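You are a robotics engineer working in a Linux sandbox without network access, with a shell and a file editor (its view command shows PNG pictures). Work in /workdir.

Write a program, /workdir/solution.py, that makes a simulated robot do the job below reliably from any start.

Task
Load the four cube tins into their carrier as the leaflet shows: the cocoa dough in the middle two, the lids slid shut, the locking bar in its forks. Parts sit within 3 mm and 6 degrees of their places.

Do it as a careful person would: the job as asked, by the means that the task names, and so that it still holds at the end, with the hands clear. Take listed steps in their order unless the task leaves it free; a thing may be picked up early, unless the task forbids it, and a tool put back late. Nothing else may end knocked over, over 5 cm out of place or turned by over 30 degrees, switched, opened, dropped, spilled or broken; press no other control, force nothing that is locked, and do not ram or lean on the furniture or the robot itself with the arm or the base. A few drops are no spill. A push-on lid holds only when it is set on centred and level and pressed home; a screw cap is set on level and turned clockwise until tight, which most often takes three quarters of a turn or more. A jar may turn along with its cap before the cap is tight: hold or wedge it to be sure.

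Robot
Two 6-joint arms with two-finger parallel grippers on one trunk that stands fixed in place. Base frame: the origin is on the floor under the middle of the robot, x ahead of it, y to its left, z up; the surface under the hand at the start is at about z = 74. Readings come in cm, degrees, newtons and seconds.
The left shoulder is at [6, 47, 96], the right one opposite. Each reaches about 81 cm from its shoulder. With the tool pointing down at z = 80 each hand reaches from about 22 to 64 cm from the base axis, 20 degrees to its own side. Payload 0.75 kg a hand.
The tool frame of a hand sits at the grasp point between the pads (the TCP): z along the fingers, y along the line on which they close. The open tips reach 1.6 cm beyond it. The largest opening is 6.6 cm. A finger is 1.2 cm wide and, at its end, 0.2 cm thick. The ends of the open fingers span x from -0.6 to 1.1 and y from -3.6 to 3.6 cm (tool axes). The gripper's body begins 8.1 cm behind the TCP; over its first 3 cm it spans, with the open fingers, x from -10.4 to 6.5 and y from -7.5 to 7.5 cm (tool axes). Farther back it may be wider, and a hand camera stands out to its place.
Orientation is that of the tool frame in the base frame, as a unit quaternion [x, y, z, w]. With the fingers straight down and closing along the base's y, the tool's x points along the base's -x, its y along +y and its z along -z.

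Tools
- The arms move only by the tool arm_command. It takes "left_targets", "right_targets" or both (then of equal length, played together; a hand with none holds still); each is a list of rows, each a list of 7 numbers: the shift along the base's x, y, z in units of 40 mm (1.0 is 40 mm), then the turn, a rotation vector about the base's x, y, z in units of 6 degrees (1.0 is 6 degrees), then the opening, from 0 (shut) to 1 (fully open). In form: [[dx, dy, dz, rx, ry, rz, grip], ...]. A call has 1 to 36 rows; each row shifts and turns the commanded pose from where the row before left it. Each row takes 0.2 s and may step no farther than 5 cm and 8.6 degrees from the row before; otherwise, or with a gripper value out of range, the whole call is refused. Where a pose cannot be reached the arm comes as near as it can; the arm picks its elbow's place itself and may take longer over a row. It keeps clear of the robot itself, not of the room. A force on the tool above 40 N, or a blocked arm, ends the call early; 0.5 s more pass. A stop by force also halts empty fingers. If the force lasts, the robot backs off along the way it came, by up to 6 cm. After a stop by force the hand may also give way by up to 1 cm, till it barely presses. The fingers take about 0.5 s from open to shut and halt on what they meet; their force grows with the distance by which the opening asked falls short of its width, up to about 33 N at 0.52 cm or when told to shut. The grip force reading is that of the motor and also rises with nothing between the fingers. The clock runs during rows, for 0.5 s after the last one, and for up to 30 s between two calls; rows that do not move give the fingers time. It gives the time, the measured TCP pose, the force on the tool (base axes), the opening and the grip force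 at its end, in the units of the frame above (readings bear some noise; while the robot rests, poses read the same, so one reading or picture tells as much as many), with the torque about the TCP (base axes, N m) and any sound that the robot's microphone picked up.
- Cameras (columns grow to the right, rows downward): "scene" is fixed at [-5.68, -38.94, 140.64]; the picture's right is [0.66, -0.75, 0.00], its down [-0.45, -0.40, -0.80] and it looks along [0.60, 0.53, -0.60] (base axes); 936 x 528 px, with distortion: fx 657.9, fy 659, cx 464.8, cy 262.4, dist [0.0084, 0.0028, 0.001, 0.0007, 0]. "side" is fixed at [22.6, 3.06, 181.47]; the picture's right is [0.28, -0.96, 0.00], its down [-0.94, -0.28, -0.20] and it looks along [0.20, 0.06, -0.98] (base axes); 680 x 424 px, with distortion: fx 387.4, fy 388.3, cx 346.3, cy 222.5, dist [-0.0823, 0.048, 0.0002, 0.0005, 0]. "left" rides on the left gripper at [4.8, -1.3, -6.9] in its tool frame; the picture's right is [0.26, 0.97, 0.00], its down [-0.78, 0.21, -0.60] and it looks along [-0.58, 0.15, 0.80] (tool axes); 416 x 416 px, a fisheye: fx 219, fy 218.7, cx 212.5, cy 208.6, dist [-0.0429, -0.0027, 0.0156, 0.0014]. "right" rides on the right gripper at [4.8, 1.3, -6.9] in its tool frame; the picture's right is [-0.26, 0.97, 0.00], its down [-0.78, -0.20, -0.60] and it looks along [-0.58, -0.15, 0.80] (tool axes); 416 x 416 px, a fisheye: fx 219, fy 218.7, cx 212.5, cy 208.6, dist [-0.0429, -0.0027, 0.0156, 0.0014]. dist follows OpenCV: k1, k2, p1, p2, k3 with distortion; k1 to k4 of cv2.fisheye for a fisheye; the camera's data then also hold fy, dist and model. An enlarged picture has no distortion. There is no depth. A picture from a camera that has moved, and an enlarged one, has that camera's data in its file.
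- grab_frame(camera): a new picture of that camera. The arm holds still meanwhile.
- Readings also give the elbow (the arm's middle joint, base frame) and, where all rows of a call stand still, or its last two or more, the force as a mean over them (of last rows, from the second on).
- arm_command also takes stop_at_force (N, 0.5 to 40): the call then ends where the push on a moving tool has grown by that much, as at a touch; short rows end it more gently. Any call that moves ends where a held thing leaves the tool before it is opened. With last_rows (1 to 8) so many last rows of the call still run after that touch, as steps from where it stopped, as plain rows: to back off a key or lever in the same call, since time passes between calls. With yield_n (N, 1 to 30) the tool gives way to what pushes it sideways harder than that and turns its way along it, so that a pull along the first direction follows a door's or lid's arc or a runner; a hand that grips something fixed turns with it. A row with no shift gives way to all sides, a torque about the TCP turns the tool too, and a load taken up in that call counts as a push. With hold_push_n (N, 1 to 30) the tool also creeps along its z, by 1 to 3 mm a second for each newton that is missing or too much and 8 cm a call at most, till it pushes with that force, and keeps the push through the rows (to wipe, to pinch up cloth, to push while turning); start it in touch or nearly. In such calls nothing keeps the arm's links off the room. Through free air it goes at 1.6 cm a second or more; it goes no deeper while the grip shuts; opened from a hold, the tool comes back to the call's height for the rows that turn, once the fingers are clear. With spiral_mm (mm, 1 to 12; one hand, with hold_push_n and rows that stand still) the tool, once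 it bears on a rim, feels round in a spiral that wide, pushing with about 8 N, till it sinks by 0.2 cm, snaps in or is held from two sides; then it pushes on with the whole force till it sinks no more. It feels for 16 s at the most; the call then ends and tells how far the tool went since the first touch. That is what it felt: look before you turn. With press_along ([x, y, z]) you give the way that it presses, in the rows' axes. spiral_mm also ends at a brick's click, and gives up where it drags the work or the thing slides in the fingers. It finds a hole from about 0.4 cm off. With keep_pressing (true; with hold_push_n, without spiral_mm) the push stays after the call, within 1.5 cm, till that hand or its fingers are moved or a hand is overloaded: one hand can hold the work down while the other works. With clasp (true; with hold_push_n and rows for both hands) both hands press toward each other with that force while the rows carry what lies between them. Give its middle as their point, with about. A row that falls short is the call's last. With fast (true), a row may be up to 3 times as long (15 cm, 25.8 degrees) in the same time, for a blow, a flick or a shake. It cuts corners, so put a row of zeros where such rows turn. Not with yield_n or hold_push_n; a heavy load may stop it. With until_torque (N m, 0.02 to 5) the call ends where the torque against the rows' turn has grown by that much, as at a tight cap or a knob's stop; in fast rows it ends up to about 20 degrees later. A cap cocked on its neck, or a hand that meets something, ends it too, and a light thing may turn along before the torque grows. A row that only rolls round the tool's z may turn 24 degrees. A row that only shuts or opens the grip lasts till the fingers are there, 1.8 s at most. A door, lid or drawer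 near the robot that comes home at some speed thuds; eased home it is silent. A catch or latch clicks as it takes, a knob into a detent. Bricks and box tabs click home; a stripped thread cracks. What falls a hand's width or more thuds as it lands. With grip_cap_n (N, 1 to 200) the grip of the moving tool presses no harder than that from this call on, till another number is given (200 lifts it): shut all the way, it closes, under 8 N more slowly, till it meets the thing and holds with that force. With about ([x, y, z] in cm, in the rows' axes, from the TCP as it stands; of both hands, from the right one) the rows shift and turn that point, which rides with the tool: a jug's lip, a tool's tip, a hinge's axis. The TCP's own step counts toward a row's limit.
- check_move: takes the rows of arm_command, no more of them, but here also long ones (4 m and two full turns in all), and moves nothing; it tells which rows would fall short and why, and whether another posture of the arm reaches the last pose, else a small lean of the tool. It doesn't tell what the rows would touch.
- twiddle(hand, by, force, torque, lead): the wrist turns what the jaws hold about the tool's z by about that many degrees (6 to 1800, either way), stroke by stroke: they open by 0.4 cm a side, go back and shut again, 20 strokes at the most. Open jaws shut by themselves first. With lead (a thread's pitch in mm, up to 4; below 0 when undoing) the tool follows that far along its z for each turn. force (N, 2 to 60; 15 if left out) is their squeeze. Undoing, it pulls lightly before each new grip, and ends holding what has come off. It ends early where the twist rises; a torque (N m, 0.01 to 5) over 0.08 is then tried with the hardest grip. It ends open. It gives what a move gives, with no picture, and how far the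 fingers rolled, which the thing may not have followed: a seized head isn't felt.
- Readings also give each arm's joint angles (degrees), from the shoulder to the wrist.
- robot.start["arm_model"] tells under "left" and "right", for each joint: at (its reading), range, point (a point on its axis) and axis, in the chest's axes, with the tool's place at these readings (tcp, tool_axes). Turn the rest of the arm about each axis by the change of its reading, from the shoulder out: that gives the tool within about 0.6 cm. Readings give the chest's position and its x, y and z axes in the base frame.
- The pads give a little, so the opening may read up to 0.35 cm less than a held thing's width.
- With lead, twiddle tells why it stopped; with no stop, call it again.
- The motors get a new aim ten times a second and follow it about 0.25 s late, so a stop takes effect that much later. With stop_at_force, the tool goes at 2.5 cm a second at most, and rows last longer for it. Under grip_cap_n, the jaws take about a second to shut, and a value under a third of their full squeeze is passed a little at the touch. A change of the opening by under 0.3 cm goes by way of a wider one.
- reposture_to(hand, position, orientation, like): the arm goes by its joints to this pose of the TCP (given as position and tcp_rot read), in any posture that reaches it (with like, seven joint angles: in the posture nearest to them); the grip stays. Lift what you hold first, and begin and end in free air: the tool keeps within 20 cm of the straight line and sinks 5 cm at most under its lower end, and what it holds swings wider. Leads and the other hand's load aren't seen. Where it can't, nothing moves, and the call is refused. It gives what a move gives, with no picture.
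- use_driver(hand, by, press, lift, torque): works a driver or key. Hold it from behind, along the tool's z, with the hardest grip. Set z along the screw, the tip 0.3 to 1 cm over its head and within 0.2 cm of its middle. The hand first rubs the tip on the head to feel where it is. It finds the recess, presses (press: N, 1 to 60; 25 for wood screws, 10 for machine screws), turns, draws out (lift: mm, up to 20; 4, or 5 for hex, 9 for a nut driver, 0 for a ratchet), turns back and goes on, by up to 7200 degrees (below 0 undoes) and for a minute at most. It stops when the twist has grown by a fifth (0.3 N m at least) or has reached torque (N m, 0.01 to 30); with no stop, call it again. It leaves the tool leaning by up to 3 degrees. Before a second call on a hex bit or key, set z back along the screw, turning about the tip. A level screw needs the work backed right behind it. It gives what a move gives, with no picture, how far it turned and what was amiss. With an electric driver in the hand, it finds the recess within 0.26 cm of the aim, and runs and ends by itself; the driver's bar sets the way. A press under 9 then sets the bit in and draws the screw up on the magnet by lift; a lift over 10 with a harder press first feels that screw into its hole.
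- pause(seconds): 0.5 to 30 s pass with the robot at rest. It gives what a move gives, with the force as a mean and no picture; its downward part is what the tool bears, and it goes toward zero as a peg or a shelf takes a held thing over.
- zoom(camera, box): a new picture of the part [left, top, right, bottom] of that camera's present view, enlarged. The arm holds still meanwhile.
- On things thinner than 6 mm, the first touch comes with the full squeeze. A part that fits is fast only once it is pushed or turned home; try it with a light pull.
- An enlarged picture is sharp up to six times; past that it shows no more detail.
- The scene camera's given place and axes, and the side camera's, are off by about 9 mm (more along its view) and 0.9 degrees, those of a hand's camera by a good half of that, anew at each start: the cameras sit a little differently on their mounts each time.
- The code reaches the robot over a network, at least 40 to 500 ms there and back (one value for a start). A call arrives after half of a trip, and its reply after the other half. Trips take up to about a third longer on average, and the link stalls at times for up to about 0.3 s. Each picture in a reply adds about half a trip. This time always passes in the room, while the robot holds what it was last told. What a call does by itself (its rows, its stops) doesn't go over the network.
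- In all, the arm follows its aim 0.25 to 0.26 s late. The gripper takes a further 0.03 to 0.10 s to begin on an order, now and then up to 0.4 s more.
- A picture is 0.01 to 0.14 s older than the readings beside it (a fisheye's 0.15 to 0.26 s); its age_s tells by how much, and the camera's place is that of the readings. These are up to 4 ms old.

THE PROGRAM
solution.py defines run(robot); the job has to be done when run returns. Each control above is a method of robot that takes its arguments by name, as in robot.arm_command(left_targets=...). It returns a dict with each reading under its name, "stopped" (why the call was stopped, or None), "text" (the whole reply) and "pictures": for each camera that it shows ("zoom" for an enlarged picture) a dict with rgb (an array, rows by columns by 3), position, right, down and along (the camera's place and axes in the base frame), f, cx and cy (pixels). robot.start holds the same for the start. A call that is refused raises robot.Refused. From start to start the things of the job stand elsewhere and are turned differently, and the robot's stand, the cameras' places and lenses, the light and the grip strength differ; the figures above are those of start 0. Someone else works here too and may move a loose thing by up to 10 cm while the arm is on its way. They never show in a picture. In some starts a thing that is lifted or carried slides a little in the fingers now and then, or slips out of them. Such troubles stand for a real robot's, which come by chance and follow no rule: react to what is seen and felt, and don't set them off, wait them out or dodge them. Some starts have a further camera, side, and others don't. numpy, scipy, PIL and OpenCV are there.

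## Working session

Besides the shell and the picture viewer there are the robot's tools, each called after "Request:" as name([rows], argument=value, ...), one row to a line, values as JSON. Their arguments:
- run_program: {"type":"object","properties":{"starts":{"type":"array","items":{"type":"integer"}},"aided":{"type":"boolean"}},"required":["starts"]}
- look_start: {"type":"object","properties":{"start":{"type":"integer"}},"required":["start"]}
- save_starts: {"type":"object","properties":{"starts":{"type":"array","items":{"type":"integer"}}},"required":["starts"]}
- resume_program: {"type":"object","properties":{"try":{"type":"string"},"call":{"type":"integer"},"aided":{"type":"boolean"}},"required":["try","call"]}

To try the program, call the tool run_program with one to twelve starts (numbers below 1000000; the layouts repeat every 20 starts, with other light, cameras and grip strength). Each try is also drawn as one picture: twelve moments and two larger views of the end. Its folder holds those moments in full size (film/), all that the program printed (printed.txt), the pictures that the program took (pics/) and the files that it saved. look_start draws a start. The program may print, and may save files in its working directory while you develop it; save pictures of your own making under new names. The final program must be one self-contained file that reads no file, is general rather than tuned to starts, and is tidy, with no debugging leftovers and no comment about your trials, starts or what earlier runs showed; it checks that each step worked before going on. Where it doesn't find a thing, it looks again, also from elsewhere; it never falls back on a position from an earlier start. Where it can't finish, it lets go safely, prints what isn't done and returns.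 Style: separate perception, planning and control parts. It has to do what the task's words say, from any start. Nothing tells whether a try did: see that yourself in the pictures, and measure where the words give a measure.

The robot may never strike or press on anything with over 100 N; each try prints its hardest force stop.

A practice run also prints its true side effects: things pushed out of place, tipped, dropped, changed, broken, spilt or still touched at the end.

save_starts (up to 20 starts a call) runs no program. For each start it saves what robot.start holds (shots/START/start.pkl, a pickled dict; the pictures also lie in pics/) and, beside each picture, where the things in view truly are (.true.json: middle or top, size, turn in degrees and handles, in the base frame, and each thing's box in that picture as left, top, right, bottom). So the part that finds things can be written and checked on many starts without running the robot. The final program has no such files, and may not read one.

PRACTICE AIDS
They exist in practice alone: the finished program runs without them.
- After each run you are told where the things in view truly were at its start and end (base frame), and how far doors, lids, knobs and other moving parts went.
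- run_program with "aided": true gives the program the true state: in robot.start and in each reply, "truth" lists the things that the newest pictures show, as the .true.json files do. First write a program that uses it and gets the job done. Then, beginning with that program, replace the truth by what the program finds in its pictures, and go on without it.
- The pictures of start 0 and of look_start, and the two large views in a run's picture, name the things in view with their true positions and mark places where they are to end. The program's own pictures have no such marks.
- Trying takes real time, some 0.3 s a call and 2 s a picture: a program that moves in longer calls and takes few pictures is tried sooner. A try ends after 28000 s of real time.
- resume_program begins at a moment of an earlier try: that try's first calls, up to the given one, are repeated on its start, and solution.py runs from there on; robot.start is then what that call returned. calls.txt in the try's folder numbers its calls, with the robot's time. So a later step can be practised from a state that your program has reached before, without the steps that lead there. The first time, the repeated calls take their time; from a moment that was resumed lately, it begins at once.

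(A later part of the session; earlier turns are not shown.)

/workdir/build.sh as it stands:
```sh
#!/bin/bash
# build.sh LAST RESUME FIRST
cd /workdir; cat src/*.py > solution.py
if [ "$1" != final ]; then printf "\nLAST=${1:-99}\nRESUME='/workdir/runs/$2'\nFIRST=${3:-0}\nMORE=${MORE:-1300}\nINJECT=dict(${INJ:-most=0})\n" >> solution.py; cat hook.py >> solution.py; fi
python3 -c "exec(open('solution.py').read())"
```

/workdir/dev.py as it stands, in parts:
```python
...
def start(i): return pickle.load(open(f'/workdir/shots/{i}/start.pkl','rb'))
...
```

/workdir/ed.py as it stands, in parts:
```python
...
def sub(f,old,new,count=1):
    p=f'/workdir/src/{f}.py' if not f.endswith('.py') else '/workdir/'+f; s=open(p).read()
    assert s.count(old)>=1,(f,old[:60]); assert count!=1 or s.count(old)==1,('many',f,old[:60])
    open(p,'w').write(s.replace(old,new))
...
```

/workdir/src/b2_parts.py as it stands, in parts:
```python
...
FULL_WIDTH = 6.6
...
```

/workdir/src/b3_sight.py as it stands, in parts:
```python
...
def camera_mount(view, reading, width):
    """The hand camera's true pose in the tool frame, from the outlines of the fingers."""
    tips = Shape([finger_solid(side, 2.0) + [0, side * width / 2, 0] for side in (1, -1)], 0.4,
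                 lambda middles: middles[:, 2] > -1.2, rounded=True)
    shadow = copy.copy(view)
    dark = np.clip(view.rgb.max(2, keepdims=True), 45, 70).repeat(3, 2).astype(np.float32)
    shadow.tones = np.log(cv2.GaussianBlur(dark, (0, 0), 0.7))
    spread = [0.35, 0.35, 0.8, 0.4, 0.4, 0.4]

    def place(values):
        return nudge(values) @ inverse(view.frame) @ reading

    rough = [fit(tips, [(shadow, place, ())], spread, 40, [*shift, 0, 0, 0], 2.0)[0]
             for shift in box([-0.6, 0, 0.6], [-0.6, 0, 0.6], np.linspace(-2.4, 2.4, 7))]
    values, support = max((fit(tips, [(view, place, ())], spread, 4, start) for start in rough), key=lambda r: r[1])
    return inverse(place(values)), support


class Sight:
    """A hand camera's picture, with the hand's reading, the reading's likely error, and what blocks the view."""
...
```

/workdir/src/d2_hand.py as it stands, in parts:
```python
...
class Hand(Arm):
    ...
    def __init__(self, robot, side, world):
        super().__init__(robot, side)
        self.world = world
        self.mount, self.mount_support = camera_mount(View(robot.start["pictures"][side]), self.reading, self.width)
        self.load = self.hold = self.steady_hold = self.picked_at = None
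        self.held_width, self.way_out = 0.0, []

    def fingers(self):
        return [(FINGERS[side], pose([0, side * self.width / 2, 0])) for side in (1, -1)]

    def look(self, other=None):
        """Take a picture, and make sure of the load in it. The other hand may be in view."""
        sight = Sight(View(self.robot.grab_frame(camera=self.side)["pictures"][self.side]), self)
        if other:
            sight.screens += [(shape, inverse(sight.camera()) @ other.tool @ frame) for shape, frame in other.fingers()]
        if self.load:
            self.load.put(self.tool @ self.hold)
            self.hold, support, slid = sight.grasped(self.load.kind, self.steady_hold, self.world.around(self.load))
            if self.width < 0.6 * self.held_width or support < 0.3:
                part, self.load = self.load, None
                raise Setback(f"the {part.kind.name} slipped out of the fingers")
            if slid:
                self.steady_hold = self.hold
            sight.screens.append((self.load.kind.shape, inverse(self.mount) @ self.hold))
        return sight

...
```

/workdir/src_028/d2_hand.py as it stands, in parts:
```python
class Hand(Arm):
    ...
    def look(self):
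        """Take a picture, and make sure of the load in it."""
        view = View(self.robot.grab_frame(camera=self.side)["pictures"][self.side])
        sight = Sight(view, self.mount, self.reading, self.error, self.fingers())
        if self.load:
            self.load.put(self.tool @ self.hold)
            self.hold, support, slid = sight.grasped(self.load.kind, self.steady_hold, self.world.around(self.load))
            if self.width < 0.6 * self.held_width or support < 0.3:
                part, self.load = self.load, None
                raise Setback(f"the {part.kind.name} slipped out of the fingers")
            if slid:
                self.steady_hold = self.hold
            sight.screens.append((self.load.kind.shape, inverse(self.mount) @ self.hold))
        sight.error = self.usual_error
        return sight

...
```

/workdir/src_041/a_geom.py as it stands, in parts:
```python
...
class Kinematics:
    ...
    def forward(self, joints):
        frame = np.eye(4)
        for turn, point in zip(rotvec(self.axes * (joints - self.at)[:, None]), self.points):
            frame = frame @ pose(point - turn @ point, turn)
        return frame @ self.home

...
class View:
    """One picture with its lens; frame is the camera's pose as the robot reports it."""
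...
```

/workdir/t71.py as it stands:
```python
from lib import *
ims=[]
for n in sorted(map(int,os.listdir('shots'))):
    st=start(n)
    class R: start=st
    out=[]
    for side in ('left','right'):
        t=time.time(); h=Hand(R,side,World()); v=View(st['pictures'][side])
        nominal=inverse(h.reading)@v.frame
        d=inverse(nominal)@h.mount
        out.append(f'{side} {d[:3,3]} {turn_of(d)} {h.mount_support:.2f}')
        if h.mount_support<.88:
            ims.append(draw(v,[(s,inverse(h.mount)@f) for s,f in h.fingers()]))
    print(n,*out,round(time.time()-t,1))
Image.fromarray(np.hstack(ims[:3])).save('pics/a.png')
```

```bash
cd /workdir && export OMP_NUM_THREADS=1 OPENBLAS_NUM_THREADS=1; python3 - <<'E'
from ed import *
sub('b3_sight','np.linspace(-2.4, 2.4, 7))]','np.linspace(-3.2, 3.2, 9))]')
sub('d2_hand','''        self.mount, self.mount_support = camera_mount(View(robot.start["pictures"][side]), self.reading, self.width)
        self.load = self.hold = self.steady_hold = self.picked_at = None
        self.held_width, self.way_out = 0.0, []
''','''        self.load = self.hold = self.steady_hold = self.picked_at = None
        self.held_width, self.way_out = 0.0, []
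        self.mount, self.mount_support = None, -1.0
        self.place_camera(View(robot.start["pictures"][side]))

    def place_camera(self, view):
        """Find where the camera sits on the hand, unless an earlier picture showed that better."""
        mount, support = camera_mount(view, self.kinematics.forward(self.motors), self.width)
        if support > self.mount_support:
            self.mount, self.mount_support = mount, support
''')
sub('d2_hand','''        sight = Sight(View(self.robot.grab_frame(camera=self.side)["pictures"][self.side]), self)
''','''        view = View(self.robot.grab_frame(camera=self.side)["pictures"][self.side])
        if self.mount_support < 0.8 and self.width > FULL_WIDTH - 0.2:
            self.place_camera(view)
        sight = Sight(view, self)
''')
E
python3 t71.py | grep -E '^(0|34) '; cat src/b2_parts.py src/b4_survey.py
```

```text
0 left [-0.22  0.08  0.46] [-0.04 -0.02 -0.00] 0.93 right [-0.10 -0.20  0.05] [ 0.11 -0.08  0.13] 0.92 1.2
34 left [ 0.11 -0.25  2.62] [-0.09  0.12 -0.71] 0.89 right [-0.27 -0.18  0.37] [-0.03 -0.03 -0.10] 0.94 1.0


# ----------------------------------------------------------------------------
# The parts. Each frame has its origin under the part's middle, z up, and x the
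# way that the lids slide.
# ----------------------------------------------------------------------------

TABLE_Z = 74.0
FULL_WIDTH = 6.6
TIP = np.array([0.44, 0, 1.6])
PINCH = np.array([0.2, 0, 0.9])
TRAY_FLOOR = 0.4
CARRIER_FLOOR = 0.36
POCKET_TOP = 1.86
POCKET_PITCH = 7.6
POCKETS = [pose([0.5, POCKET_PITCH * k, CARRIER_FLOOR]) for k in (-1.5, -0.5, 0.5, 1.5)]
FORK_TOP = 6.4
BAR_SEAT = pose([-3.13, 0, 4.3])
BAR_HALF = 16.8
BAR_ENDS = np.array([[0, -BAR_HALF, 0], [0, BAR_HALF, 0]])
BAR_HEIGHT = 1.7
BAR_WIDTH = 0.6
BAR_FLIP = pose([0, 0, BAR_HEIGHT], rot_y(180))
TIN_HEIGHT = 5.4
TIN_FLOOR = 0.12
RIM_HALF = 2.95
ROLL_RADIUS = 1.85
ROLL_HEIGHT = 4.0
ROLL_SEAT = pose([0, 0, 0.3])
LID_HALF = 3.17
LID_SKIRT = 0.62
LID_TOP = 0.82
TAB_HALF = 1.4
TAB_X = 0.13 - LID_HALF
TAB_TOP = 2.72
LID_SHUT = pose([0, 0, TIN_HEIGHT - LID_SKIRT])


def carrier_solids():
    floor, seat, slot = CARRIER_FLOOR, BAR_SEAT[2, 3], BAR_SEAT[0, 3]
    solids = [box([-4.3, 4.3], [-17.2, 17.2], [0, floor])]
    for pocket in POCKETS:
        solids += square_ring([(3.03, floor), (2.98, POCKET_TOP), (2.84, 1.55), (2.82, floor)], pocket[:2, 3])
    prongs = [[[slot + side * x, y, z] for y in (15.62, 17.2)
               for x, z in ((1.17, seat), (1.17, FORK_TOP), (0.62, FORK_TOP), (0.36, 6.0), (0.36, seat))]
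              for side in (1, -1)]
    return solids + mirrored(box([-4.3, -1.96], [15.62, 17.2], [floor, seat]),
                             box([-4.3, -1.96], [16.92, 17.2], [seat, FORK_TOP]), *prongs)


def tin_solids():
    wall = [[x, side * y, z] for x, y in ((2.6, 2.6), (2.7, 2.6)) for side in (1, -1) for z in (TIN_FLOOR, TIN_HEIGHT)]
    rim = [[x, side * y, z] for x, y in ((2.6, 2.6), (2.75, 2.75), (RIM_HALF, 2.55)) for side in (1, -1)
           for z in (TIN_HEIGHT - 0.3, TIN_HEIGHT)]
    sides = [np.array(solid) @ rot_z(90 * k).T for k in range(4) for solid in (wall, rim)]
    floor = np.vstack([box([-2.7, 2.7], [-2.6, 2.6], [0.03, TIN_FLOOR]), box([-2.6, 2.6], [-2.7, 2.7], [0.03, TIN_FLOOR])])
    return sides + [floor]


def lid_solids():
    back = -LID_HALF
    plate = [[x, y, z] for y in (-3.3, 3.3) for x, z in
             ((back, LID_TOP), (LID_HALF, LID_TOP), (LID_HALF - 0.4, LID_SKIRT), (back, LID_SKIRT))]
    tab = [[x, side * y, z] for x in (back, back + 0.26) for side in (1, -1) for y, z in
           ((TAB_HALF, LID_TOP), (TAB_HALF, TAB_TOP - 0.42), (TAB_HALF - 0.42, TAB_TOP))]
    stop = box([back, back + 0.24], [-2.72, 2.72], [0, LID_SKIRT])
    return [np.array(plate), np.array(tab), stop] + mirrored(box([back, LID_HALF - 0.62], [3.06, 3.3], [0, LID_SKIRT]))


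def roll_solids():
    around = np.radians(np.arange(0, 360, 18))
    profile = (1.68, 0), (1.83, 0.7), (1.83, 3.1), (1.77, 3.7), (1.57, ROLL_HEIGHT)
    return [np.array([[r * np.cos(a), r * np.sin(a), z] for a in around for r, z in profile])]


def finger_solid(side, depth):
    """A finger's wedge in the tool frame, shut, from its tip back to depth behind the grasp point."""
    tip = np.array([[-0.04, 0, 1.6], [0.92, 0, 1.6], [0.92, 0.22, 1.6], [-0.04, 0.22, 1.6]])
    root = np.array([[-1.33, 0.35, -2], [1.97, 0.39, -2], [1.65, 1.77, -2], [-1.4, 0.9, -2]])
    return np.vstack([tip, tip + (root - tip) * (depth + 1.6) / 3.6]) * [1, side, 1]


def knuckle_solid(side):
    around = np.radians(np.arange(0, 360, 45))
    return np.array([[x, side * (1.94 + 0.92 * np.cos(a)), 0.92 * np.sin(a) - 5.18] for a in around for x in (-0.2, 2.72)])


class Kind:
    """A sort of part.

    Seen from above it is told by its outline at the given level, which repeats after period degrees, and by its
    tint (1 yellower than the table, -1 redder). turns are the yaws that its outline cannot tell apart.
    lies are the pitches at which it can rest, from upright on, each with the yaw after which it then looks the same.
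    """

    def __init__(self, name, shape, level, tint, period, turns=(0,), lies=()):
        self.name, self.shape, self.level, self.tint = name, shape, level, tint
        self.period, self.turns, self.lies = period, turns, dict(lies)
        self.middle = np.array([0, 0, level / 2])
        flat = (np.abs(shape.middles[:, 2] - level) < 0.01) & (np.abs(shape.halves[:, 2]) < 0.01)
        shares = np.linspace(-0.8, 0.8, 5)[:, None]
        self.outline = (shape.middles[flat, None, :2] + shares * shape.halves[flat, None, :2]).reshape(-1, 2)
        self.bearings = np.repeat(np.arctan2(shape.halves[flat, 1], shape.halves[flat, 0]), len(shares))
        self.radius = np.linalg.norm(self.outline, axis=1).max()

    def pitch_of(self, frame):
        """The way of resting that is nearest to the pose."""
        return max(self.lies, key=lambda pitch: rot_y(pitch)[2] @ frame[2, :3])

    def resting(self, point, height, rotation):
        """The pose with that rotation which has the middle over the point and the lowest corner at the height."""
        return pose([*(point - rotation @ self.middle)[:2], height - (self.shape.corners @ rotation[2]).min()], rotation)


CARRIER = Kind("carrier", Shape(carrier_solids(), 1.3), POCKET_TOP, 0, 180, (0, 180))
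TIN = Kind("tin", Shape(tin_solids(), 0.8, lambda middles: np.abs(middles[:, 2] - TIN_HEIGHT + 0.3) > 0.01),
           TIN_HEIGHT, 1, 90, lies={0: 90, 87.3: 360, 180: 90})
LID = Kind("lid", Shape(lid_solids()), LID_TOP, 1, 90, (0, 90, -90, 180), {0: 360, -90: 360, 162.6: 360})
PLAIN = Kind("plain roll", Shape(roll_solids(), 0.6, rounded=True), ROLL_HEIGHT, 1, 1, lies={0: 30, 90: 180, 180: 30})
COCOA = Kind("cocoa roll", PLAIN.shape, ROLL_HEIGHT, -1, 1, lies=PLAIN.lies)
BAR = Kind("bar", Shape([box([-BAR_WIDTH / 2, BAR_WIDTH / 2], [-BAR_HALF, BAR_HALF], [0, BAR_HEIGHT])], 0.9,
                        lambda middles: np.where(np.abs(middles[:, 1]) > BAR_HALF - 0.1, 5.0, 1.0)),
           BAR_HEIGHT, 0, 180, lies={0: 180, 90: 180})
ROLLS = (PLAIN, COCOA, COCOA, PLAIN)
SEAT_SPREADS = {TIN: [0.4, 0.4, 0.6, 4, 4, 2], LID: [0.6, 0.2, 0.3, 2, 3, 2], BAR: [0.3, 0.3, 0.8, 2.5, 3, 1],
                **dict.fromkeys(ROLLS, [0.45, 0.45, 0.03, 0.1, 0.1, 0.01])}
TIN_PLAY = [0.1, 0.1, 0.02, 0.1, 0.1, 1.0]
FINGERS = {side: Shape([finger_solid(side, 5.5), knuckle_solid(side)], 5.0) for side in (1, -1)}


class Part:
    """A part on the table, or riding on a base: local is where it is on that, seat where it belongs.

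    It is sound while it is known to stand level on the table, or right in its seat.
    A trusted part, which is hard to see, is not looked for again till a hand has gone for it.
    """

    def __init__(self, kind, frame, sound=True):
        self.kind, self.local, self.sound = kind, frame, sound
        self.base, self.seat, self.trusted = None, None, False

    @property
    def frame(self):
        return self.local if self.base is None else self.base.frame @ self.local

    @property
    def middle(self):
        return apply(self.frame, self.kind.middle)

    @property
    def root(self):
        return self if self.base is None else self.base.root

    def put(self, frame, base=None):
        self.base, self.local = base, frame if base is None else inverse(base.frame) @ frame

    def blocks(self):
        """A level frame, and the corners in it of boxes that hold the part's solids."""
        frame = self.frame
        if frame[2, 2] > 0.9995:
            return frame, *self.kind.shape.bounds.transpose(1, 0, 2)
        level = pose(frame[:3, 3], rot_z(yaw_of(frame)))
        corners = apply(inverse(level) @ frame, self.kind.shape.corners)
        return level, corners.min(0)[None], corners.max(0)[None]


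def ground(points, parts, margin):
    """The height of the tallest thing under each point or within the margin of it."""
    height = np.full(len(points), TABLE_Z)
    for part in parts:
        frame, low, high = part.blocks()
        local = apply(inverse(frame), points)[:, None, :2]
        over = ((local > low[:, :2] - margin) & (local < high[:, :2] + margin)).all(2)
        height = np.maximum(height, (over * (high[:, 2] + frame[2, 3])).max(1))
    return height


# ----------------------------------------------------------------------------
# The whole table, from several pictures
# ----------------------------------------------------------------------------

STOCK = {TIN: 4, PLAIN: 2, COCOA: 2, LID: 4, BAR: 1}
TABLE_CELL = 0.5
TABLE_GRID = np.stack(np.meshgrid(np.arange(24, 80, TABLE_CELL), np.arange(-32, 76, TABLE_CELL), [TABLE_Z],
                                  indexing="ij"), -1)[:, :, 0]


class World:
    """What is known of the table: the carrier, the parts in it, the loose parts, and where the wood is bare.

    gone holds the last known poses of parts that are no longer seen there.
    """

    def __init__(self):
        self.carrier = None
        self.loaded, self.loose, self.gone = [], [], []
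        self.room = None

    def parts(self, *but):
        return [part for part in [self.carrier, *self.loaded, *self.loose] if part not in but]

    def assembly(self):
        """The carrier with the tins and lids in it, as one thing to look for."""
        shape = CARRIER.shape
        for part in self.loaded:
            if part.kind in (TIN, LID) and part.sound:
                shape = shape.joined(part.kind.shape, inverse(self.carrier.frame) @ part.frame)
        level = POCKET_TOP if len(self.loaded) < 3 else POCKETS[0][2, 3] + TIN_HEIGHT
        return Kind(CARRIER.name, shape, level, 0, 180, (0, 180))

    def lookalikes(self):
        """The carrier's pose shifted by one pocket either way, where it would look much the same."""
        return [self.carrier.frame @ pose([0, side * POCKET_PITCH, 0]) for side in (1, -1)]

    def has_shifted(self, sight, fix):
        return any(sight.locate(fix.kind, guess, Spread(1.0, 1.0)).support > fix.support + 0.06 for guess in self.lookalikes())

    def around(self, part, *but):
        """The parts that may hide some of this one, save those that count as one with it."""
        return [other for other in self.parts(part, *but) if not (other.root is part and other.sound)
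                and abreast(other.middle, part.middle) < other.kind.radius + part.kind.radius + 5]

    def spare(self, kind):
        """The loose parts of a kind that may be taken next: one that has fallen comes first, as it may be in the way."""
        parts = [part for part in self.loose if part.kind is kind]
        return [part for part in parts if not part.sound] or parts

    def upright(self, kind):
        return [part for part in self.spare(kind) if kind.pitch_of(part.frame) == 0]

    def locate(self, sight, part, spread, *but):
        return sight.locate(self.assembly() if part is self.carrier else part.kind, part.frame, spread, self.around(part, *but))

    def fit_in(self, part, base, seat):
        along = apply(inverse(base.frame @ seat), part.middle)[0] * (part.kind is LID)
        part.base, part.local, part.seat, part.sound = base, shifted(seat, [along, 0, 0]), seat, False
        self.loose.remove(part)
        self.loaded.append(part)

    def take_out(self, part):
        part.put(part.frame)
        self.loaded.remove(part)
        self.loose.append(part)

    def measure(self, part, spread, sights):
        """How far a part that has been put in lies from its seat, in the seat's axes; None if it is not seen."""
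        frame, support = gauge(part, spread, sights, self.around(part))
        if support < 0.5:
            return None
        part.put(frame, part.base)
        return difference(part.local, part.seat)

    def missing(self):
        known = [part.kind for part in self.loaded + self.loose]
        return [kind for kind, count in STOCK.items() if known.count(kind) < count]

    def spot_carrier(self, sights):
        """The pictures of one hand that show the carrier, each with its fix. The hand's lean need not be known."""
        assembly = self.assembly()
        guesses = [self.carrier.frame, *self.lookalikes()] if self.carrier else []
        fixes = [sight.locate(assembly, guess, Spread(1.5, 1.5, 3.0, 1.5)) for sight in sights for guess in guesses]
        if not any(fix.support > 1.15 * SURE and fix.shown > 0.7 for fix in fixes):
            for sight in sights:
                fixes += sight.find(assembly, self.carrier.frame[:3, 3] if self.carrier else below(sight), 22, 0, 30, 3, 3.0)
        best = max(fixes, key=lambda fix: fix.support * (3 + fix.shown), default=None)
        if best is None or best.support < SURE:
            return []
        seen = []
        for sight in sights:
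            sight.error = best.error
            fix = max([sight.locate(assembly, best.frame, Spread(1.5, 1.5, 2.0, 1.1)),
                       *sight.find(assembly, best.frame[:3, 3], 3.5, yaw_of(best.frame), 3, 1, 1.1)], key=lambda fix: fix.support)
            if fix.support > 0.88 * best.support and fix.shown > 0.3:
                seen.append((sight, fix))
        return seen

    def anchor(self, sights):
        """Place the carrier so that the hand's path as seen from it matches the path as read, and tie the pictures to it."""
        seen = self.spot_carrier(sights)
        while len(seen) > 1:
            read = np.array([sight.tool[:2, 3] for sight, _ in seen]) @ [1, 1j]
            local = np.array([(inverse(fix.frame) @ sight.tool)[:2, 3] for sight, fix in seen]) @ [1, 1j]
            turn = np.angle(np.vdot(local - local.mean(), read - read.mean()))
            origins = read - local * np.exp(1j * turn)
            misses = np.abs(origins - origins.mean())
            if misses.max() < 0.9:
                self.carrier = self.carrier or Part(CARRIER, None)
                self.carrier.put(pose([origins.mean().real, origins.mean().imag, TABLE_Z], rot_z(np.degrees(turn))))
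                return self.align(seen)
            del seen[misses.argmax()]
        return False

    def align(self, seen):
        for sight, fix in seen:
            sight.tie(fix, self.carrier.frame)
        return bool(seen)

    def find_upright(self, sights):
        """Find the loose parts that stand upright. Tall ones come first, since what they cover cannot be another part."""
        self.loose = [part for part in self.loose if part.trusted]
        for kind in self.missing():
            rivals = []
            for sight in sights:
                rivals += sight.find(kind, below(sight) + [0, 0, TRAY_FLOOR * (kind in ROLLS)], 20, 0, 180,
                                     STOCK[kind] + 1, 0.3, self.parts())
            if kind is BAR:
                self.map_room(sights)
                rivals = [self.cross_check(fix, sights) for fix in rivals if fix.support > 0.8 * SURE and self.stands_free(fix)]
            for fix in sorted(rivals, key=lambda fix: -fix.support * (0.5 + fix.shown)):
                alone = all(apart(fix.frame, part.frame)[0] > 3 for part in self.loose + self.loaded)
                if fix.support > SURE and fix.shown > 0.6 and alone and kind in self.missing():
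                    self.loose.append(Part(kind, fix.frame))

    def take_stock(self, sights):
        """Keep the loose parts that still stand where they stood. For the others, give guesses worth a closer look."""
        def among(part, parts):
            twins = [other for other in parts if part.sound and other.sound and other.kind is part.kind]
            return part.trusted or any(abreast(part.middle, twin.middle) < 2.5 for twin in twins)

        former = self.loose + self.gone
        self.find_upright(sights)
        new = [part for part in self.loose if former and not among(part, former)]
        self.loose = [part for part in self.loose if part not in new]
        self.gone = [part for part in former if part.kind in self.missing() and not among(part, self.loose)]
        blots = [Part(kind, pose(blot)) for kind in self.missing() if kind.tint for blot in self.blots(kind, sights)[:2]]
        return sorted(new + blots[:1] + self.gone + blots[1:], key=lambda part: part.sound or part.kind is not BAR)

    def blots(self, kind, sights):
        """Points at which the pictures have the kind's tint though no known part is there, the clearest first."""
        grid = TABLE_GRID + [0, 0, 2.0]
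        votes = np.array([sight.stain(kind, grid, self.parts()) for sight in sights])
        score = ndimage.gaussian_filter((votes.sum(0) / (np.abs(votes).sum(0) + 0.5)).clip(0), 0.7 * kind.radius / TABLE_CELL)
        peaks = (score == ndimage.maximum_filter(score, 9)) & (score > 0.15)
        return grid[peaks][np.argsort(-score[peaks])]

    def add_stray(self, guess, sights):
        """Make out a part near the guess in close pictures, and take it into the stock."""
        kind, yaw = guess.kind, yaw_of(guess.frame)
        if kind is BAR:
            points = guess.middle + box([-5, -3.3, -1.6, 0, 1.6, 3.3], [0], [0]) @ rot_z(yaw).T
        else:
            points = [guess.middle] + [blot for blot in self.blots(kind, sights) if abreast(blot, guess.middle) < 5][:2]
        frame, support = make_out(kind, points, yaw, sights, self.around(guess))
        part, pitch = Part(kind, frame, False), kind.pitch_of(frame)
        level = kind.resting(part.middle, TABLE_Z + TRAY_FLOOR / 2 * (kind in ROLLS), rot_z(yaw_of(frame)) @ rot_y(pitch))
        if frame[2, 3] < level[2, 3] + 0.7 and apart(level, frame)[1] < (1.8 if kind is BAR else 5):
            part = Part(kind, level, pitch == 0)
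        alone = all(abreast(part.middle, other.middle) > 2.5 for other in self.parts() if other.kind is kind)
        if alone and support > (0.58 if kind is BAR else 0.5):
            part.trusted = kind is BAR and part.middle[2] < TABLE_Z + 1
            self.loose.append(part)
            self.gone = [other for other in self.gone if other.kind in self.missing()]

    def map_room(self, sights):
        votes = np.array([sight.bareness(TABLE_GRID, self.parts()) for sight in sights])
        covered = ground(TABLE_GRID.reshape(-1, 3), [self.carrier], 0.8).reshape(votes.shape[1:]) > TABLE_Z
        bare = covered | (votes.any(0) & (2 * (votes == 3).sum(0) >= (votes == 2).sum(0)))
        self.room = TABLE_CELL * ndimage.distance_transform_edt(np.pad(ndimage.median_filter(bare, 5)[1:-1, 1:-1], 1))

    def room_at(self, points):
        """How far the points are from anything on the table that is not a part of the job."""
        return ndimage.map_coordinates(self.room, ((points - TABLE_GRID[0, 0])[:, :2] / TABLE_CELL).T, order=1)

    def stands_free(self, fix):
        points = apply(fix.frame, fix.kind.shape.middles)
        return np.median(self.room_at(points)) > 0.9 and np.median(ground(points, self.parts(), 0.4)) <= TABLE_Z

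    def cross_check(self, fix, sights):
        """Fit a part anew to all the pictures that show most of it."""
        def frame_of(values):
            return fix.frame @ pose([values[0], values[1], 0], rot_z(values[2]))

        looks = [(sight.view, lambda values, sight=sight: inverse(sight.camera()) @ frame_of(values),
                  sight.screens + sight.nearby(self.parts())) for sight in sights]
        shares = [sight.share_shown(fix.kind, look[1](np.zeros(3)), look[2]) for sight, look in zip(sights, looks)]
        looks = [look for look, share in zip(looks, shares) if share >= 0.7 * max(shares)]
        values, support = search(fix.kind.shape, looks, [0.3, 1.5, 1.0], rivals=2)
        return fix._replace(frame=frame_of(values), support=support, shown=max(shares))


def below(sight):
    """The middle of the stretch of table that a survey picture shows."""
    return np.r_[sight.reading[:2, 3] + [3, 0], TABLE_Z]
```

```bash
cd /workdir && cat src/c_plan.py; cat sb lg
```

```text
# ============================================================================
# Planning: clearances, grasps and free places. A choice is None where nothing will do.
# ============================================================================

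Grasp = namedtuple("Grasp", "tool opening width depth tipping", defaults=[np.eye(4)])
ROLL_RELEASE = 2 * ROLL_RADIUS + 0.5
ROLL_LANDING = (0, 0, -2.9)  # a roll that lands leaning comes to rest over this point of its axis
OVER_ROLL = (0.7, -0.7, 6.0)  # from a roll's top to where the camera sees into the tin
TIN_RELEASE = 2 * RIM_HALF + 0.5
BAR_TRAIL = 21.0  # a bar that is drawn by its end pivots about the point this far behind


def headroom(points, parts, margin):
    return (points[:, 2] - ground(points, parts, margin)).min()


def lattice(xs, ys, zs, step=1.5):
    return box(*(np.linspace(low, high, int(abs(high - low) / step) + 2) for low, high in (xs, ys, zs)))


def finger_points(width):
    rings = [finger_solid(1, depth)[4:] for depth in (-1.6, -1.3, -1.0, -0.7, -0.4, 0, 0.5, 1, 2, 3, 4, 5.5)]
    return np.vstack(mirrored(np.vstack(rings) + [0, width / 2, 0]))


def hand_points(width):
    """Points on the hand in the tool frame: fingers, their slides, the rail, the camera and the block opposite."""
    slides = mirrored(lattice([-1.8, 1.8], [width / 2 + 1, width / 2 + 4.2], [-8, -6.5]))
    return np.vstack([finger_points(width), *slides, lattice([-2.4, 2.4], [-7.5, 7.5], [-11.5, -8.8]),
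                      lattice([3.6, 6.5], [-2.6, 2.6], [-9, -6.6]), lattice([-12, -5], [-3, 3], [-15, -9.5], 3)])


def tool_at(tip, rotation):
    return pose(tip - rotation @ TIP, rotation)


def slope(angle):
    return np.tan(np.radians(angle))


def tin_grasp(side, tilt):
    """Across the rim, from outside; slanting fingers take it higher up, so as to pass over the forks."""
    depth = np.interp(tilt, [25, 45], [1.5, 0.95])
    tool = tool_at([-0.3, 0, TIN_HEIGHT - depth], tool_rotation(0, tilt))
    return Grasp(pose(rotation=rot_z(side)) @ tool, FULL_WIDTH, 2 * RIM_HALF, depth + 0.5)


def roll_grasp(heading, tilt):
    """By the top only, since the fingers have little room in a tin."""
    tool = tool_at([0.2 * slope(tilt), 0, ROLL_HEIGHT - 0.95], tool_rotation(0, tilt))
    return Grasp(pose(rotation=rot_z(heading)) @ tool, 5.2, 2 * ROLL_RADIUS, 1.4)


def fingertips_on(point, rotation):
    """The tool pose in which the shut fingers bear on the point with their lowest edge."""
    return pose(point - rotation @ finger_solid(1, 0)[1], rotation)


def lid_grasp(side, tilt):
    """By the tab: by its two edges from behind (side 0), or by its faces, which turns the lid square to the fingers."""
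    height = LID_TOP + 0.3 + 0.48 * np.sin(np.radians(abs(tilt)))
    tool = tool_at([0.1 + 0.6 * slope(tilt), 0, height], tool_rotation(0, tilt))
    frame = pose([TAB_X, 0, 0], rot_z(side)) @ tool
    if side == 0:
        return Grasp(frame, 5.0, 2 * TAB_HALF, 1.7)
    return Grasp(frame, 3.2, 0.26, 1.7, pose([TAB_X, 0, 0], rot_z(wrap(side, 90))) @ pose([-TAB_X, 0, 0]))


def bar_grasp(tilt, lean=0.0, along=0.0, pitch=0, play=2.0):
    """Across the bar as it lies, on edge or flat. Leaning fingers reach farther; the bar then tips to lie square in them."""
    width, leans, levels = (BAR_HEIGHT, [8, 42], [0.12, -1.4]) if pitch else (BAR_WIDTH, [0, 10], [0.65, 0.12])
    opening, rotation = width + play, rot_y(-lean) @ tool_rotation(-90, tilt)
    lowest = apply(tool_at(np.zeros(3), rotation), finger_points(opening))[:, 2].min()
    tip = inverse(BAR.resting(np.zeros(3), 0, rot_y(pitch))) @ pose([0, along, np.interp(lean, leans, levels) - lowest])
    return Grasp(tip @ tool_at(np.zeros(3), rotation), opening, width, 1.6, tip @ pose(rotation=rot_y(-lean)) @ inverse(tip))


def round_grasps(kind):
    """Grasps from all round, for a part that lies any way up."""
    for side, tilt in itertools.product((0, 180), range(-180, 180, 8)):
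        rotation = tool_rotation(side, tilt)
        along = rotation[:, 2]
        if kind in ROLLS:
            for turn in range(0, 180, 45):
                yield Grasp(pose(rotation=rot_z(turn)) @ tool_at(kind.middle + 0.3 * along, rotation), 5.2, 2 * ROLL_RADIUS, 2.6)
        elif kind is TIN:
            tool = tool_at(kind.middle + along * (2.0 - 2.7 / np.abs(along).max()), rotation)
            for turn in (0, 90):
                yield Grasp(pose(rotation=rot_z(turn)) @ tool, FULL_WIDTH, 5.7, 2.4)
        else:
            deepest = apply(tool_at(np.zeros(3), rotation), finger_points(0))[:, 2].max()
            for skirt in (-3.05, 3.05) if along[2] > 0.45 else ():
                yield Grasp(tool_at([-0.5, skirt, LID_SKIRT - deepest], rotation), 2.8, 0.5, 1.4)
            rotation = rot_x(90) @ rotation
            if along[0] < -0.7:
                yield Grasp(tool_at([LID_HALF - 1.7, 0, LID_TOP - 0.1], rotation), 3.2, 0.24, 2.2)


def can_grasp(arm, frame, grasp, others, margin=0.0):
    tool = frame @ grasp.tool
    return arm.reaches(tool, 1.8 + margin) and headroom(apply(tool, hand_points(grasp.opening)), others, 0.15 + margin) > 0.1


def carrier_grasp(along, tilt):
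    """By the walls between two pockets."""
    return Grasp(tool_at([0.2, along, CARRIER_FLOOR + 0.65], tool_rotation(0, tilt)), 4.0, 1.8, 1.6)


def choose_carrier_place(arm, world, origin):
    """The grasp, and a free place near the carrier's origin from which its far pocket is easier to reach.

    Drawn by its middle, the carrier keeps its heading; drawn by its far part, it pivots about its near end.
    """
    def stretch(frame):
        return max(0.0, 3.0 - arm.kinematics.spare_reach(frame @ POCKETS[0] @ tin_grasp(0, 30).tool))

    carrier, pivot, leash = world.carrier, pose([0, 14, 0]), max(4.2, apart(world.carrier.frame, origin)[0])
    draws = [(0, carrier.frame @ pose([x, y, 0])) for x in range(-4, 1) for y in range(5)]
    draws += [(-POCKET_PITCH, carrier.frame @ pivot @ pose([0, y, 0], rot_z(turn)) @ inverse(pivot))
              for turn in range(-15, 0, 3) for y in range(5) if yaw_of(carrier.frame) + turn > -9]
    draws.sort(key=lambda draw: stretch(draw[1]) + np.dot(apart(draw[1], carrier.frame), [0.2, 0.04]))
    for along, place in draws:
        if apart(place, origin)[0] < leash and stretch(place) < stretch(carrier.frame) - 1.3 and is_free(world, carrier, place, 1.0):
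            for grasp in (carrier_grasp(along, tilt) for tilt in range(21, 58, 3)):
                if can_grasp(arm, carrier.frame, grasp, world.parts(carrier)):
                    return grasp, place
    return None


def choose_tin(arm, world, pocket):
    """The tin and the grasp with the least tilt that also reaches the pocket; near tins first."""
    tins = sorted(world.upright(TIN), key=lambda tin: tin.frame[0, 3])
    for turned, tilt, tin, side in itertools.product((45, 100), range(15, 61, 3), tins, (0, 90, -90, 180)):
        if (abs(wrap(yaw_of(tin.frame) + side)) <= turned and arm.reaches(pocket @ tin_grasp(0, tilt).tool)
                and can_grasp(arm, tin.frame, tin_grasp(side, tilt), world.parts(tin))):
            tin.put(tin.frame @ pose(rotation=rot_z(side)))
            return tin, tin_grasp(0, tilt)
    return None


def clear_of(tool, width, *parts):
    """The tool pose, raised as far as fingers of that width need to stay off the parts."""
    return raised(tool, max(0.0, 0.15 - headroom(apply(tool, finger_points(width)), parts, 0.1)))


def choose_roll(arm, world, kind, tin):
    """The roll and grasp, and the heading at the tin that lets it be lowered farthest."""
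    seat = tin.frame @ ROLL_SEAT
    options = [(clear_of(tool, ROLL_RELEASE, tin)[2, 3] - tool[2, 3] + 0.004 * tilt + 0.002 * abs(heading), heading, tilt)
               for heading in range(-60, 1, 15) for tilt in range(6, 55, 3)
               for tool in [seat @ roll_grasp(heading, tilt).tool] if arm.reaches(tool, 2.5)]
    rolls = sorted(world.upright(kind), key=lambda roll: -roll.frame[1, 3])
    for (_, heading, tilt), roll, turn in itertools.product(sorted(options), rolls, (-20, -45, 0, -70, 20, -95)):
        frame = roll.frame @ pose(rotation=rot_z(turn - heading - yaw_of(roll.frame)))
        if can_grasp(arm, frame, roll_grasp(heading, tilt), world.parts(roll)):
            roll.put(frame)
            return roll, roll_grasp(heading, tilt)
    return None


def sliding_grasps(arm, tin):
    """The grasps with which a lid can be slid home on the tin, the least tilted first."""
    grasps = [lid_grasp(0, tilt) for tilt in range(15, 49, 3)]
    return [grasp for grasp in grasps if arm.reaches(tin.frame @ pose([0.4, 0, 0]) @ LID_SHUT @ grasp.tool)]


def choose_lid(arm, world, tin):
    """A lid that the arm can slide onto the tin as it lies, and the grasp."""
    for grasp, lid in itertools.product(sliding_grasps(arm, tin), world.upright(LID)):
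        if can_grasp(arm, lid.frame, grasp, world.parts(lid)):
            return lid, grasp
    return None


def is_free(world, part, frame, gap):
    points = apply(frame, part.kind.shape.middles[::3])
    return world.room_at(points).min() > gap and ground(points, world.parts(part), gap).max() <= TABLE_Z


def turning_ways(arm, kind, frame, pitch, others):
    """The grasps that bring a part from the frame to the pitch, each with the pitch at which to let go; the easiest first."""
    ways = []
    for grasp in round_grasps(kind):
        tilt = 180 - lean_of(frame @ grasp.tool)
        if tilt < 56 and abs((frame @ grasp.tool)[2, 1]) < 0.35 and can_grasp(arm, frame, grasp, others):
            for lean in range(-72, 73, 12) if kind is LID and pitch == 0 else range(-24, 25, 8):
                tool = kind.resting(np.zeros(3), TABLE_Z, rot_y(pitch + lean)) @ grasp.tool
                if lean_of(tool) > 126 and headroom(apply(tool, hand_points(grasp.opening)), [], 0) > 0.25:
                    ways.append((np.linalg.norm([tilt, 180 - lean_of(tool), 1.3 * lean, 60 * tool[2, 1]]), grasp, pitch + lean))
    return [way[1:] for way in sorted(ways, key=lambda way: way[0])]


def free_spots(arm, world, part):
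    """Points of the table within the arm's easy reach that have room round them, the roomiest and nearest first."""
    spots = TABLE_GRID[::5, ::5].reshape(-1, 3)
    spots = spots[np.abs(np.linalg.norm((spots - arm.kinematics.shoulder)[:, :2], axis=1) - 43) < 13]
    spots = spots[np.argsort(np.linalg.norm(spots - part.middle, axis=1))]
    return np.vstack([spots[(world.room_at(spots) > gap - 1) & (ground(spots, world.parts(part), gap) <= TABLE_Z)][:40:4]
                      for gap in (8, 6.5, 5)])


def choose_turn(hands, world, part):
    """The hand, the grasp and the pose to let go in, for a part that cannot be used as it lies.

    It is turned as near to upright as will go in one step; failing that, it is moved to where it can be turned.
    """
    def moves(arm, start, goal):
        ways = turning_ways(arm, kind, start, goal, others)[:12]
        for (way, release), spot, yaw in itertools.product(ways, spots, range(0, 360, 30)):
            end = kind.resting(spot, TABLE_Z, rot_z(yaw) @ rot_y(release))
            if arm.faces(end @ way.tool) and can_grasp(arm, end, way, others):
                yield way, end

    kind, others, spots = part.kind, world.parts(part), free_spots(hands[0], world, part)
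    pitches = list(kind.lies)
    *better, present = pitches[:pitches.index(kind.pitch_of(part.frame)) + 1]
    spins = range(0, 360, max(kind.period, 45)) if present == 180 else [0]
    for pitch, hand, spin in itertools.product([*better, present], hands, spins):
        frame = part.frame @ pose(rotation=rot_z(spin))
        for grasp, place in moves(hand, frame, pitch):
            if pitch == 0 or pitch in better or any(moves(hands[0], place, better[-1])):
                part.put(frame)
                return hand, grasp, place
    return None


def choose_parking(hand, world):
    """Where the load can be put back: where it came from, else in a free place."""
    part, grasp = hand.load, Grasp(inverse(hand.hold), hand.width + 1, hand.width, 0)
    places = (part.kind.resting(spot, TABLE_Z, rot_z(turn) @ hand.picked_at[:3, :3])
              for spot in free_spots(hand, world, part) for turn in (0, 20, -20, 40, 60))
    for place in itertools.chain([hand.picked_at], (place for place in places if is_free(world, part, place, 1.0))):
        if can_grasp(hand, raised(place, 0.4), grasp, world.parts(part)):
            return place
    return hand.picked_at


def choose_relay(giver, taker, world, tin):
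    """A lid, the giver's grasp, and a free place to which it can bring the lid for the taker."""
    lids = sorted(world.upright(LID), key=lambda lid: np.linalg.norm(lid.frame[:3, 3] - taker.kinematics.shoulder))
    places = [pose([x, y, TABLE_Z], rot_z(yaw)) for x in range(30, 56, 2) for y in range(-14, 14, 2)
              for yaw in (-15, -30, -45)]
    grasps = [lid_grasp(side, tilt) for sides in ((90, 0, -90), (65, -65, 115, -115)) for tilt in range(10, 46, 5) for side in sides]
    for taking, lid in itertools.product(sliding_grasps(taker, tin), lids):
        others = world.parts(lid)
        free = [place for place in places if taker.reaches(place @ taking.tool, 3.0) and is_free(world, lid, place, 1.5)]
        free.sort(key=lambda place: np.dot(apart(place, lid.frame), [1, 0.05]))
        for grasp in grasps:
            if can_grasp(giver, lid.frame, grasp, others):
                for place in free:
                    if can_grasp(giver, place @ inverse(grasp.tipping), grasp, others) and can_grasp(taker, place, taking, others):
                        return lid, grasp, place
    return None


def choose_bar_grasp(arm, world, bar):
    """The most upright grasp of the bar. A flat one is taken beside its middle, to leave room for the other hand."""
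    pitch = BAR.pitch_of(bar.frame)
    grasps = (bar_grasp(tilt, lean, along, pitch, play) for play in (2.0, 1.2) for lean in range(0, 43, 2)
              for tilt in range(15, 46, 5) for along in ((3, 2, 4, 1, 5) if pitch else (0,)))
    return next((grasp for grasp in grasps if can_grasp(arm, bar.frame, grasp, world.parts(bar))), None)


def bar_waits_well(arm, world, bar, place, margin=0.0):
    """Whether upright fingers can take the bar from the place once the carrier is full."""
    grasp = bar_grasp(15, pitch=BAR.pitch_of(place))
    lids = [Part(LID, world.carrier.frame @ pocket @ LID_SHUT) for pocket in POCKETS]
    points = apply(place @ grasp.tool, hand_points(grasp.opening))
    return (apply(place, BAR.middle)[2] < TABLE_Z + 1 and arm.reaches(place @ grasp.tool, 2.0 + margin)
            and headroom(points, world.parts(bar) + lids, 0.2 + margin) > 0.1)


def choose_bar_place(giver, taker, world, bar, grasp):
    """A free place to which the giver can bring the bar with that grasp, and where it can wait for the taker."""
    middle, lie = bar.middle, BAR.resting(np.zeros(3), 0, rot_y(0 if grasp.width == BAR_WIDTH else 90))
    spots = [spot for spot in TABLE_GRID[::2, ::2].reshape(-1, 3)
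             if all(26 < abreast(spot, arm.kinematics.shoulder) < 62 for arm in (giver, taker))]
    stands = sorted(itertools.product(spots, range(-20, 91, 5)), key=lambda stand: abreast(stand[0], middle) + 0.2 * abs(stand[1]))
    for gap, (spot, yaw) in itertools.product((1.8, 1.2), stands):
        place = pose(spot, rot_z(yaw)) @ lie
        if (is_free(world, bar, place, gap) and bar_waits_well(taker, world, bar, place, 0.8)
                and can_grasp(giver, place @ inverse(grasp.tipping), grasp, world.parts(bar), 0.8)):
            return place
    raise Setback("there is no room to set the bar down")


def towed(bar, spot, bend):
    """The bar's poses as the spot on its left end is drawn out along it, and then round toward the arm by the bend."""
    start = point = apply(bar.frame, spot)
    tail = start - BAR_TRAIL * bar.frame[:3, 1]
    for turn in np.interp(range(20), [3, 10], [0, bend]):
        yield pose(point, rot_z(angle_about(np.eye(3)[2], bar.frame[:3, 1], point - tail))) @ pose(-start) @ bar.frame
        point = point + rot_z(yaw_of(bar.frame) + turn) @ [0, 2, 0]
        tail = point + BAR_TRAIL * unit(tail - point)


def choose_tow(arm, world, bar):
    """The spot on the bar to press on, the tool's rotation, and the bar's poses on its way to where it can be taken."""
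    def is_open(place):
        tool = fingertips_on(apply(place, spot), rotation)
        return (arm.reaches(tool, 2.5) and headroom(apply(tool, body), world.parts(bar), margin) > 0.1
                and world.room_at(apply(place, [spot]))[0] > 1 and not runs_through(place, world.loose))

    body, margin = hand_points(0), 0.7 if len(world.loaded) < 4 else 0.3
    for inset, lean, tilt, bend in itertools.product((3.5, 1.5), range(0, 36, 5), (10, 25, 40), (45, 25, 5)):
        spot = BAR.middle + [0, BAR_HALF - inset, 0] + bar.frame[2, :3] * [BAR_WIDTH / 2, 0, BAR_HEIGHT / 2]
        rotation = rot_y(-lean) @ tool_rotation(-90, tilt)
        places = list(itertools.takewhile(is_open, towed(bar, spot, bend)))
        for count, place in enumerate(places[:-1]):
            if bar_waits_well(arm, world, bar, place, 0.5):
                return spot, rotation, places[:count + 2]
    return None


def lies_in(part, seat):
    """Whether a part is so far into its seat that it need not be lifted again."""
    bounds = {TIN: [0.5, 0.5, 0.4], LID: [4.5, 0.6, 0.4], BAR: [0.6, 1.0, 0.6]}.get(part.kind, [1.5, 1.5, 1.5])
    return (np.abs(apply(inverse(seat), part.middle) - part.kind.middle) < bounds).all()


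def sits_right(kind, miss):
    """Whether a measured miss is within the job's bounds, with room for the measuring's error."""
    across, up, turn = {TIN: (0.3, 0.25, 4), LID: (0.2, 0.25, 4), BAR: (0.45, 0.45, 4)}.get(kind, (0.19, 0.3, 4))
    return np.linalg.norm(miss[:2]) < across and miss[2] < up and np.linalg.norm(miss[3:]) < turn


def bar_between(ends):
    """The bar's pose relative to its seat, from how far its right and left end lie from their places."""
    across, _, up = np.degrees((ends[1] - ends[0]) / (2 * BAR_HALF))
    return pose(ends.mean(0), rot_z(-across) @ rot_x(up))
#!/usr/bin/env python3
"""sb runprefix: setbacks per start"""
import sys,glob,re
for d in sorted(glob.glob('/workdir/runs/'+sys.argv[1]+'*'),key=lambda d:int(d.split('start')[-1])):
    out=[]; step=''
    for l in open(d+'/log.txt'):
        m=re.match(r'\[ *(\d+)\] (.*)',l)
        if not m: continue
        n,t=m[1],m[2]
        if t.startswith('== ') and 'end' not in t: step=t[3:].split(' t ')[0].replace('load_','').replace(' ','')
        if re.search(r'SETBACK|EXC|SOUND|missing \[\x27|== end|NOT DONE|LOST',t): out.append(f"{n} {step}: "+re.sub(r' +',' ',t.replace('SETBACK ','').replace('the ','').replace('survey ',''))[:200])
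    print(d.split('_')[-1],' | '.join(out))
#!/usr/bin/env python3
"""lg [run] [from to] : brief log, or full for a range of calls"""
import sys,glob,re
a=sys.argv[1:]; import os; d="/workdir/runs/"+a[0].rstrip("/"); d=d if os.path.isdir(d) else sorted(glob.glob(d+"*"))[-1]
L=[re.sub(r' +',' ',l.rstrip()).replace('[ ','[').replace(' track','') for l in open(d+'/log.txt')]
L=[re.sub(r'(?<![\d])0\.','.',l) for l in L]
print(d[14:])
if len(a)>1:
    n=0
    for l in L:
        m=re.match(r'\[(\d+)\]',l); n=int(m[1]) if m else n
        if int(a[1])<=n<=int(a[2]): print(l if len(a)>3 else re.sub(r'\{.*\} ','',l))
else:
    k=0; key=lambda l:(l.split('] ',1)[-1].split('{')[0],'load' in l) if '{' in l else None
    for l,m in zip(L,L[1:]+['']):
        k+=1
        if key(l) and key(l)==key(m): continue
        if not re.search(r'grip [1-9]|\^\^|^ File|^ r=f|^ step\(',l): print(re.sub(r'\{.*\}',f'x{k}',l)[:200])
        k=0
```

```bash
cd /workdir && rm -rf src_046 && cp -r src src_046 && MORE=1500 ./build.sh 99 && df -h . | tail -1
```

```text
/dev/vda        252G  8.6G   73G  11% /
```

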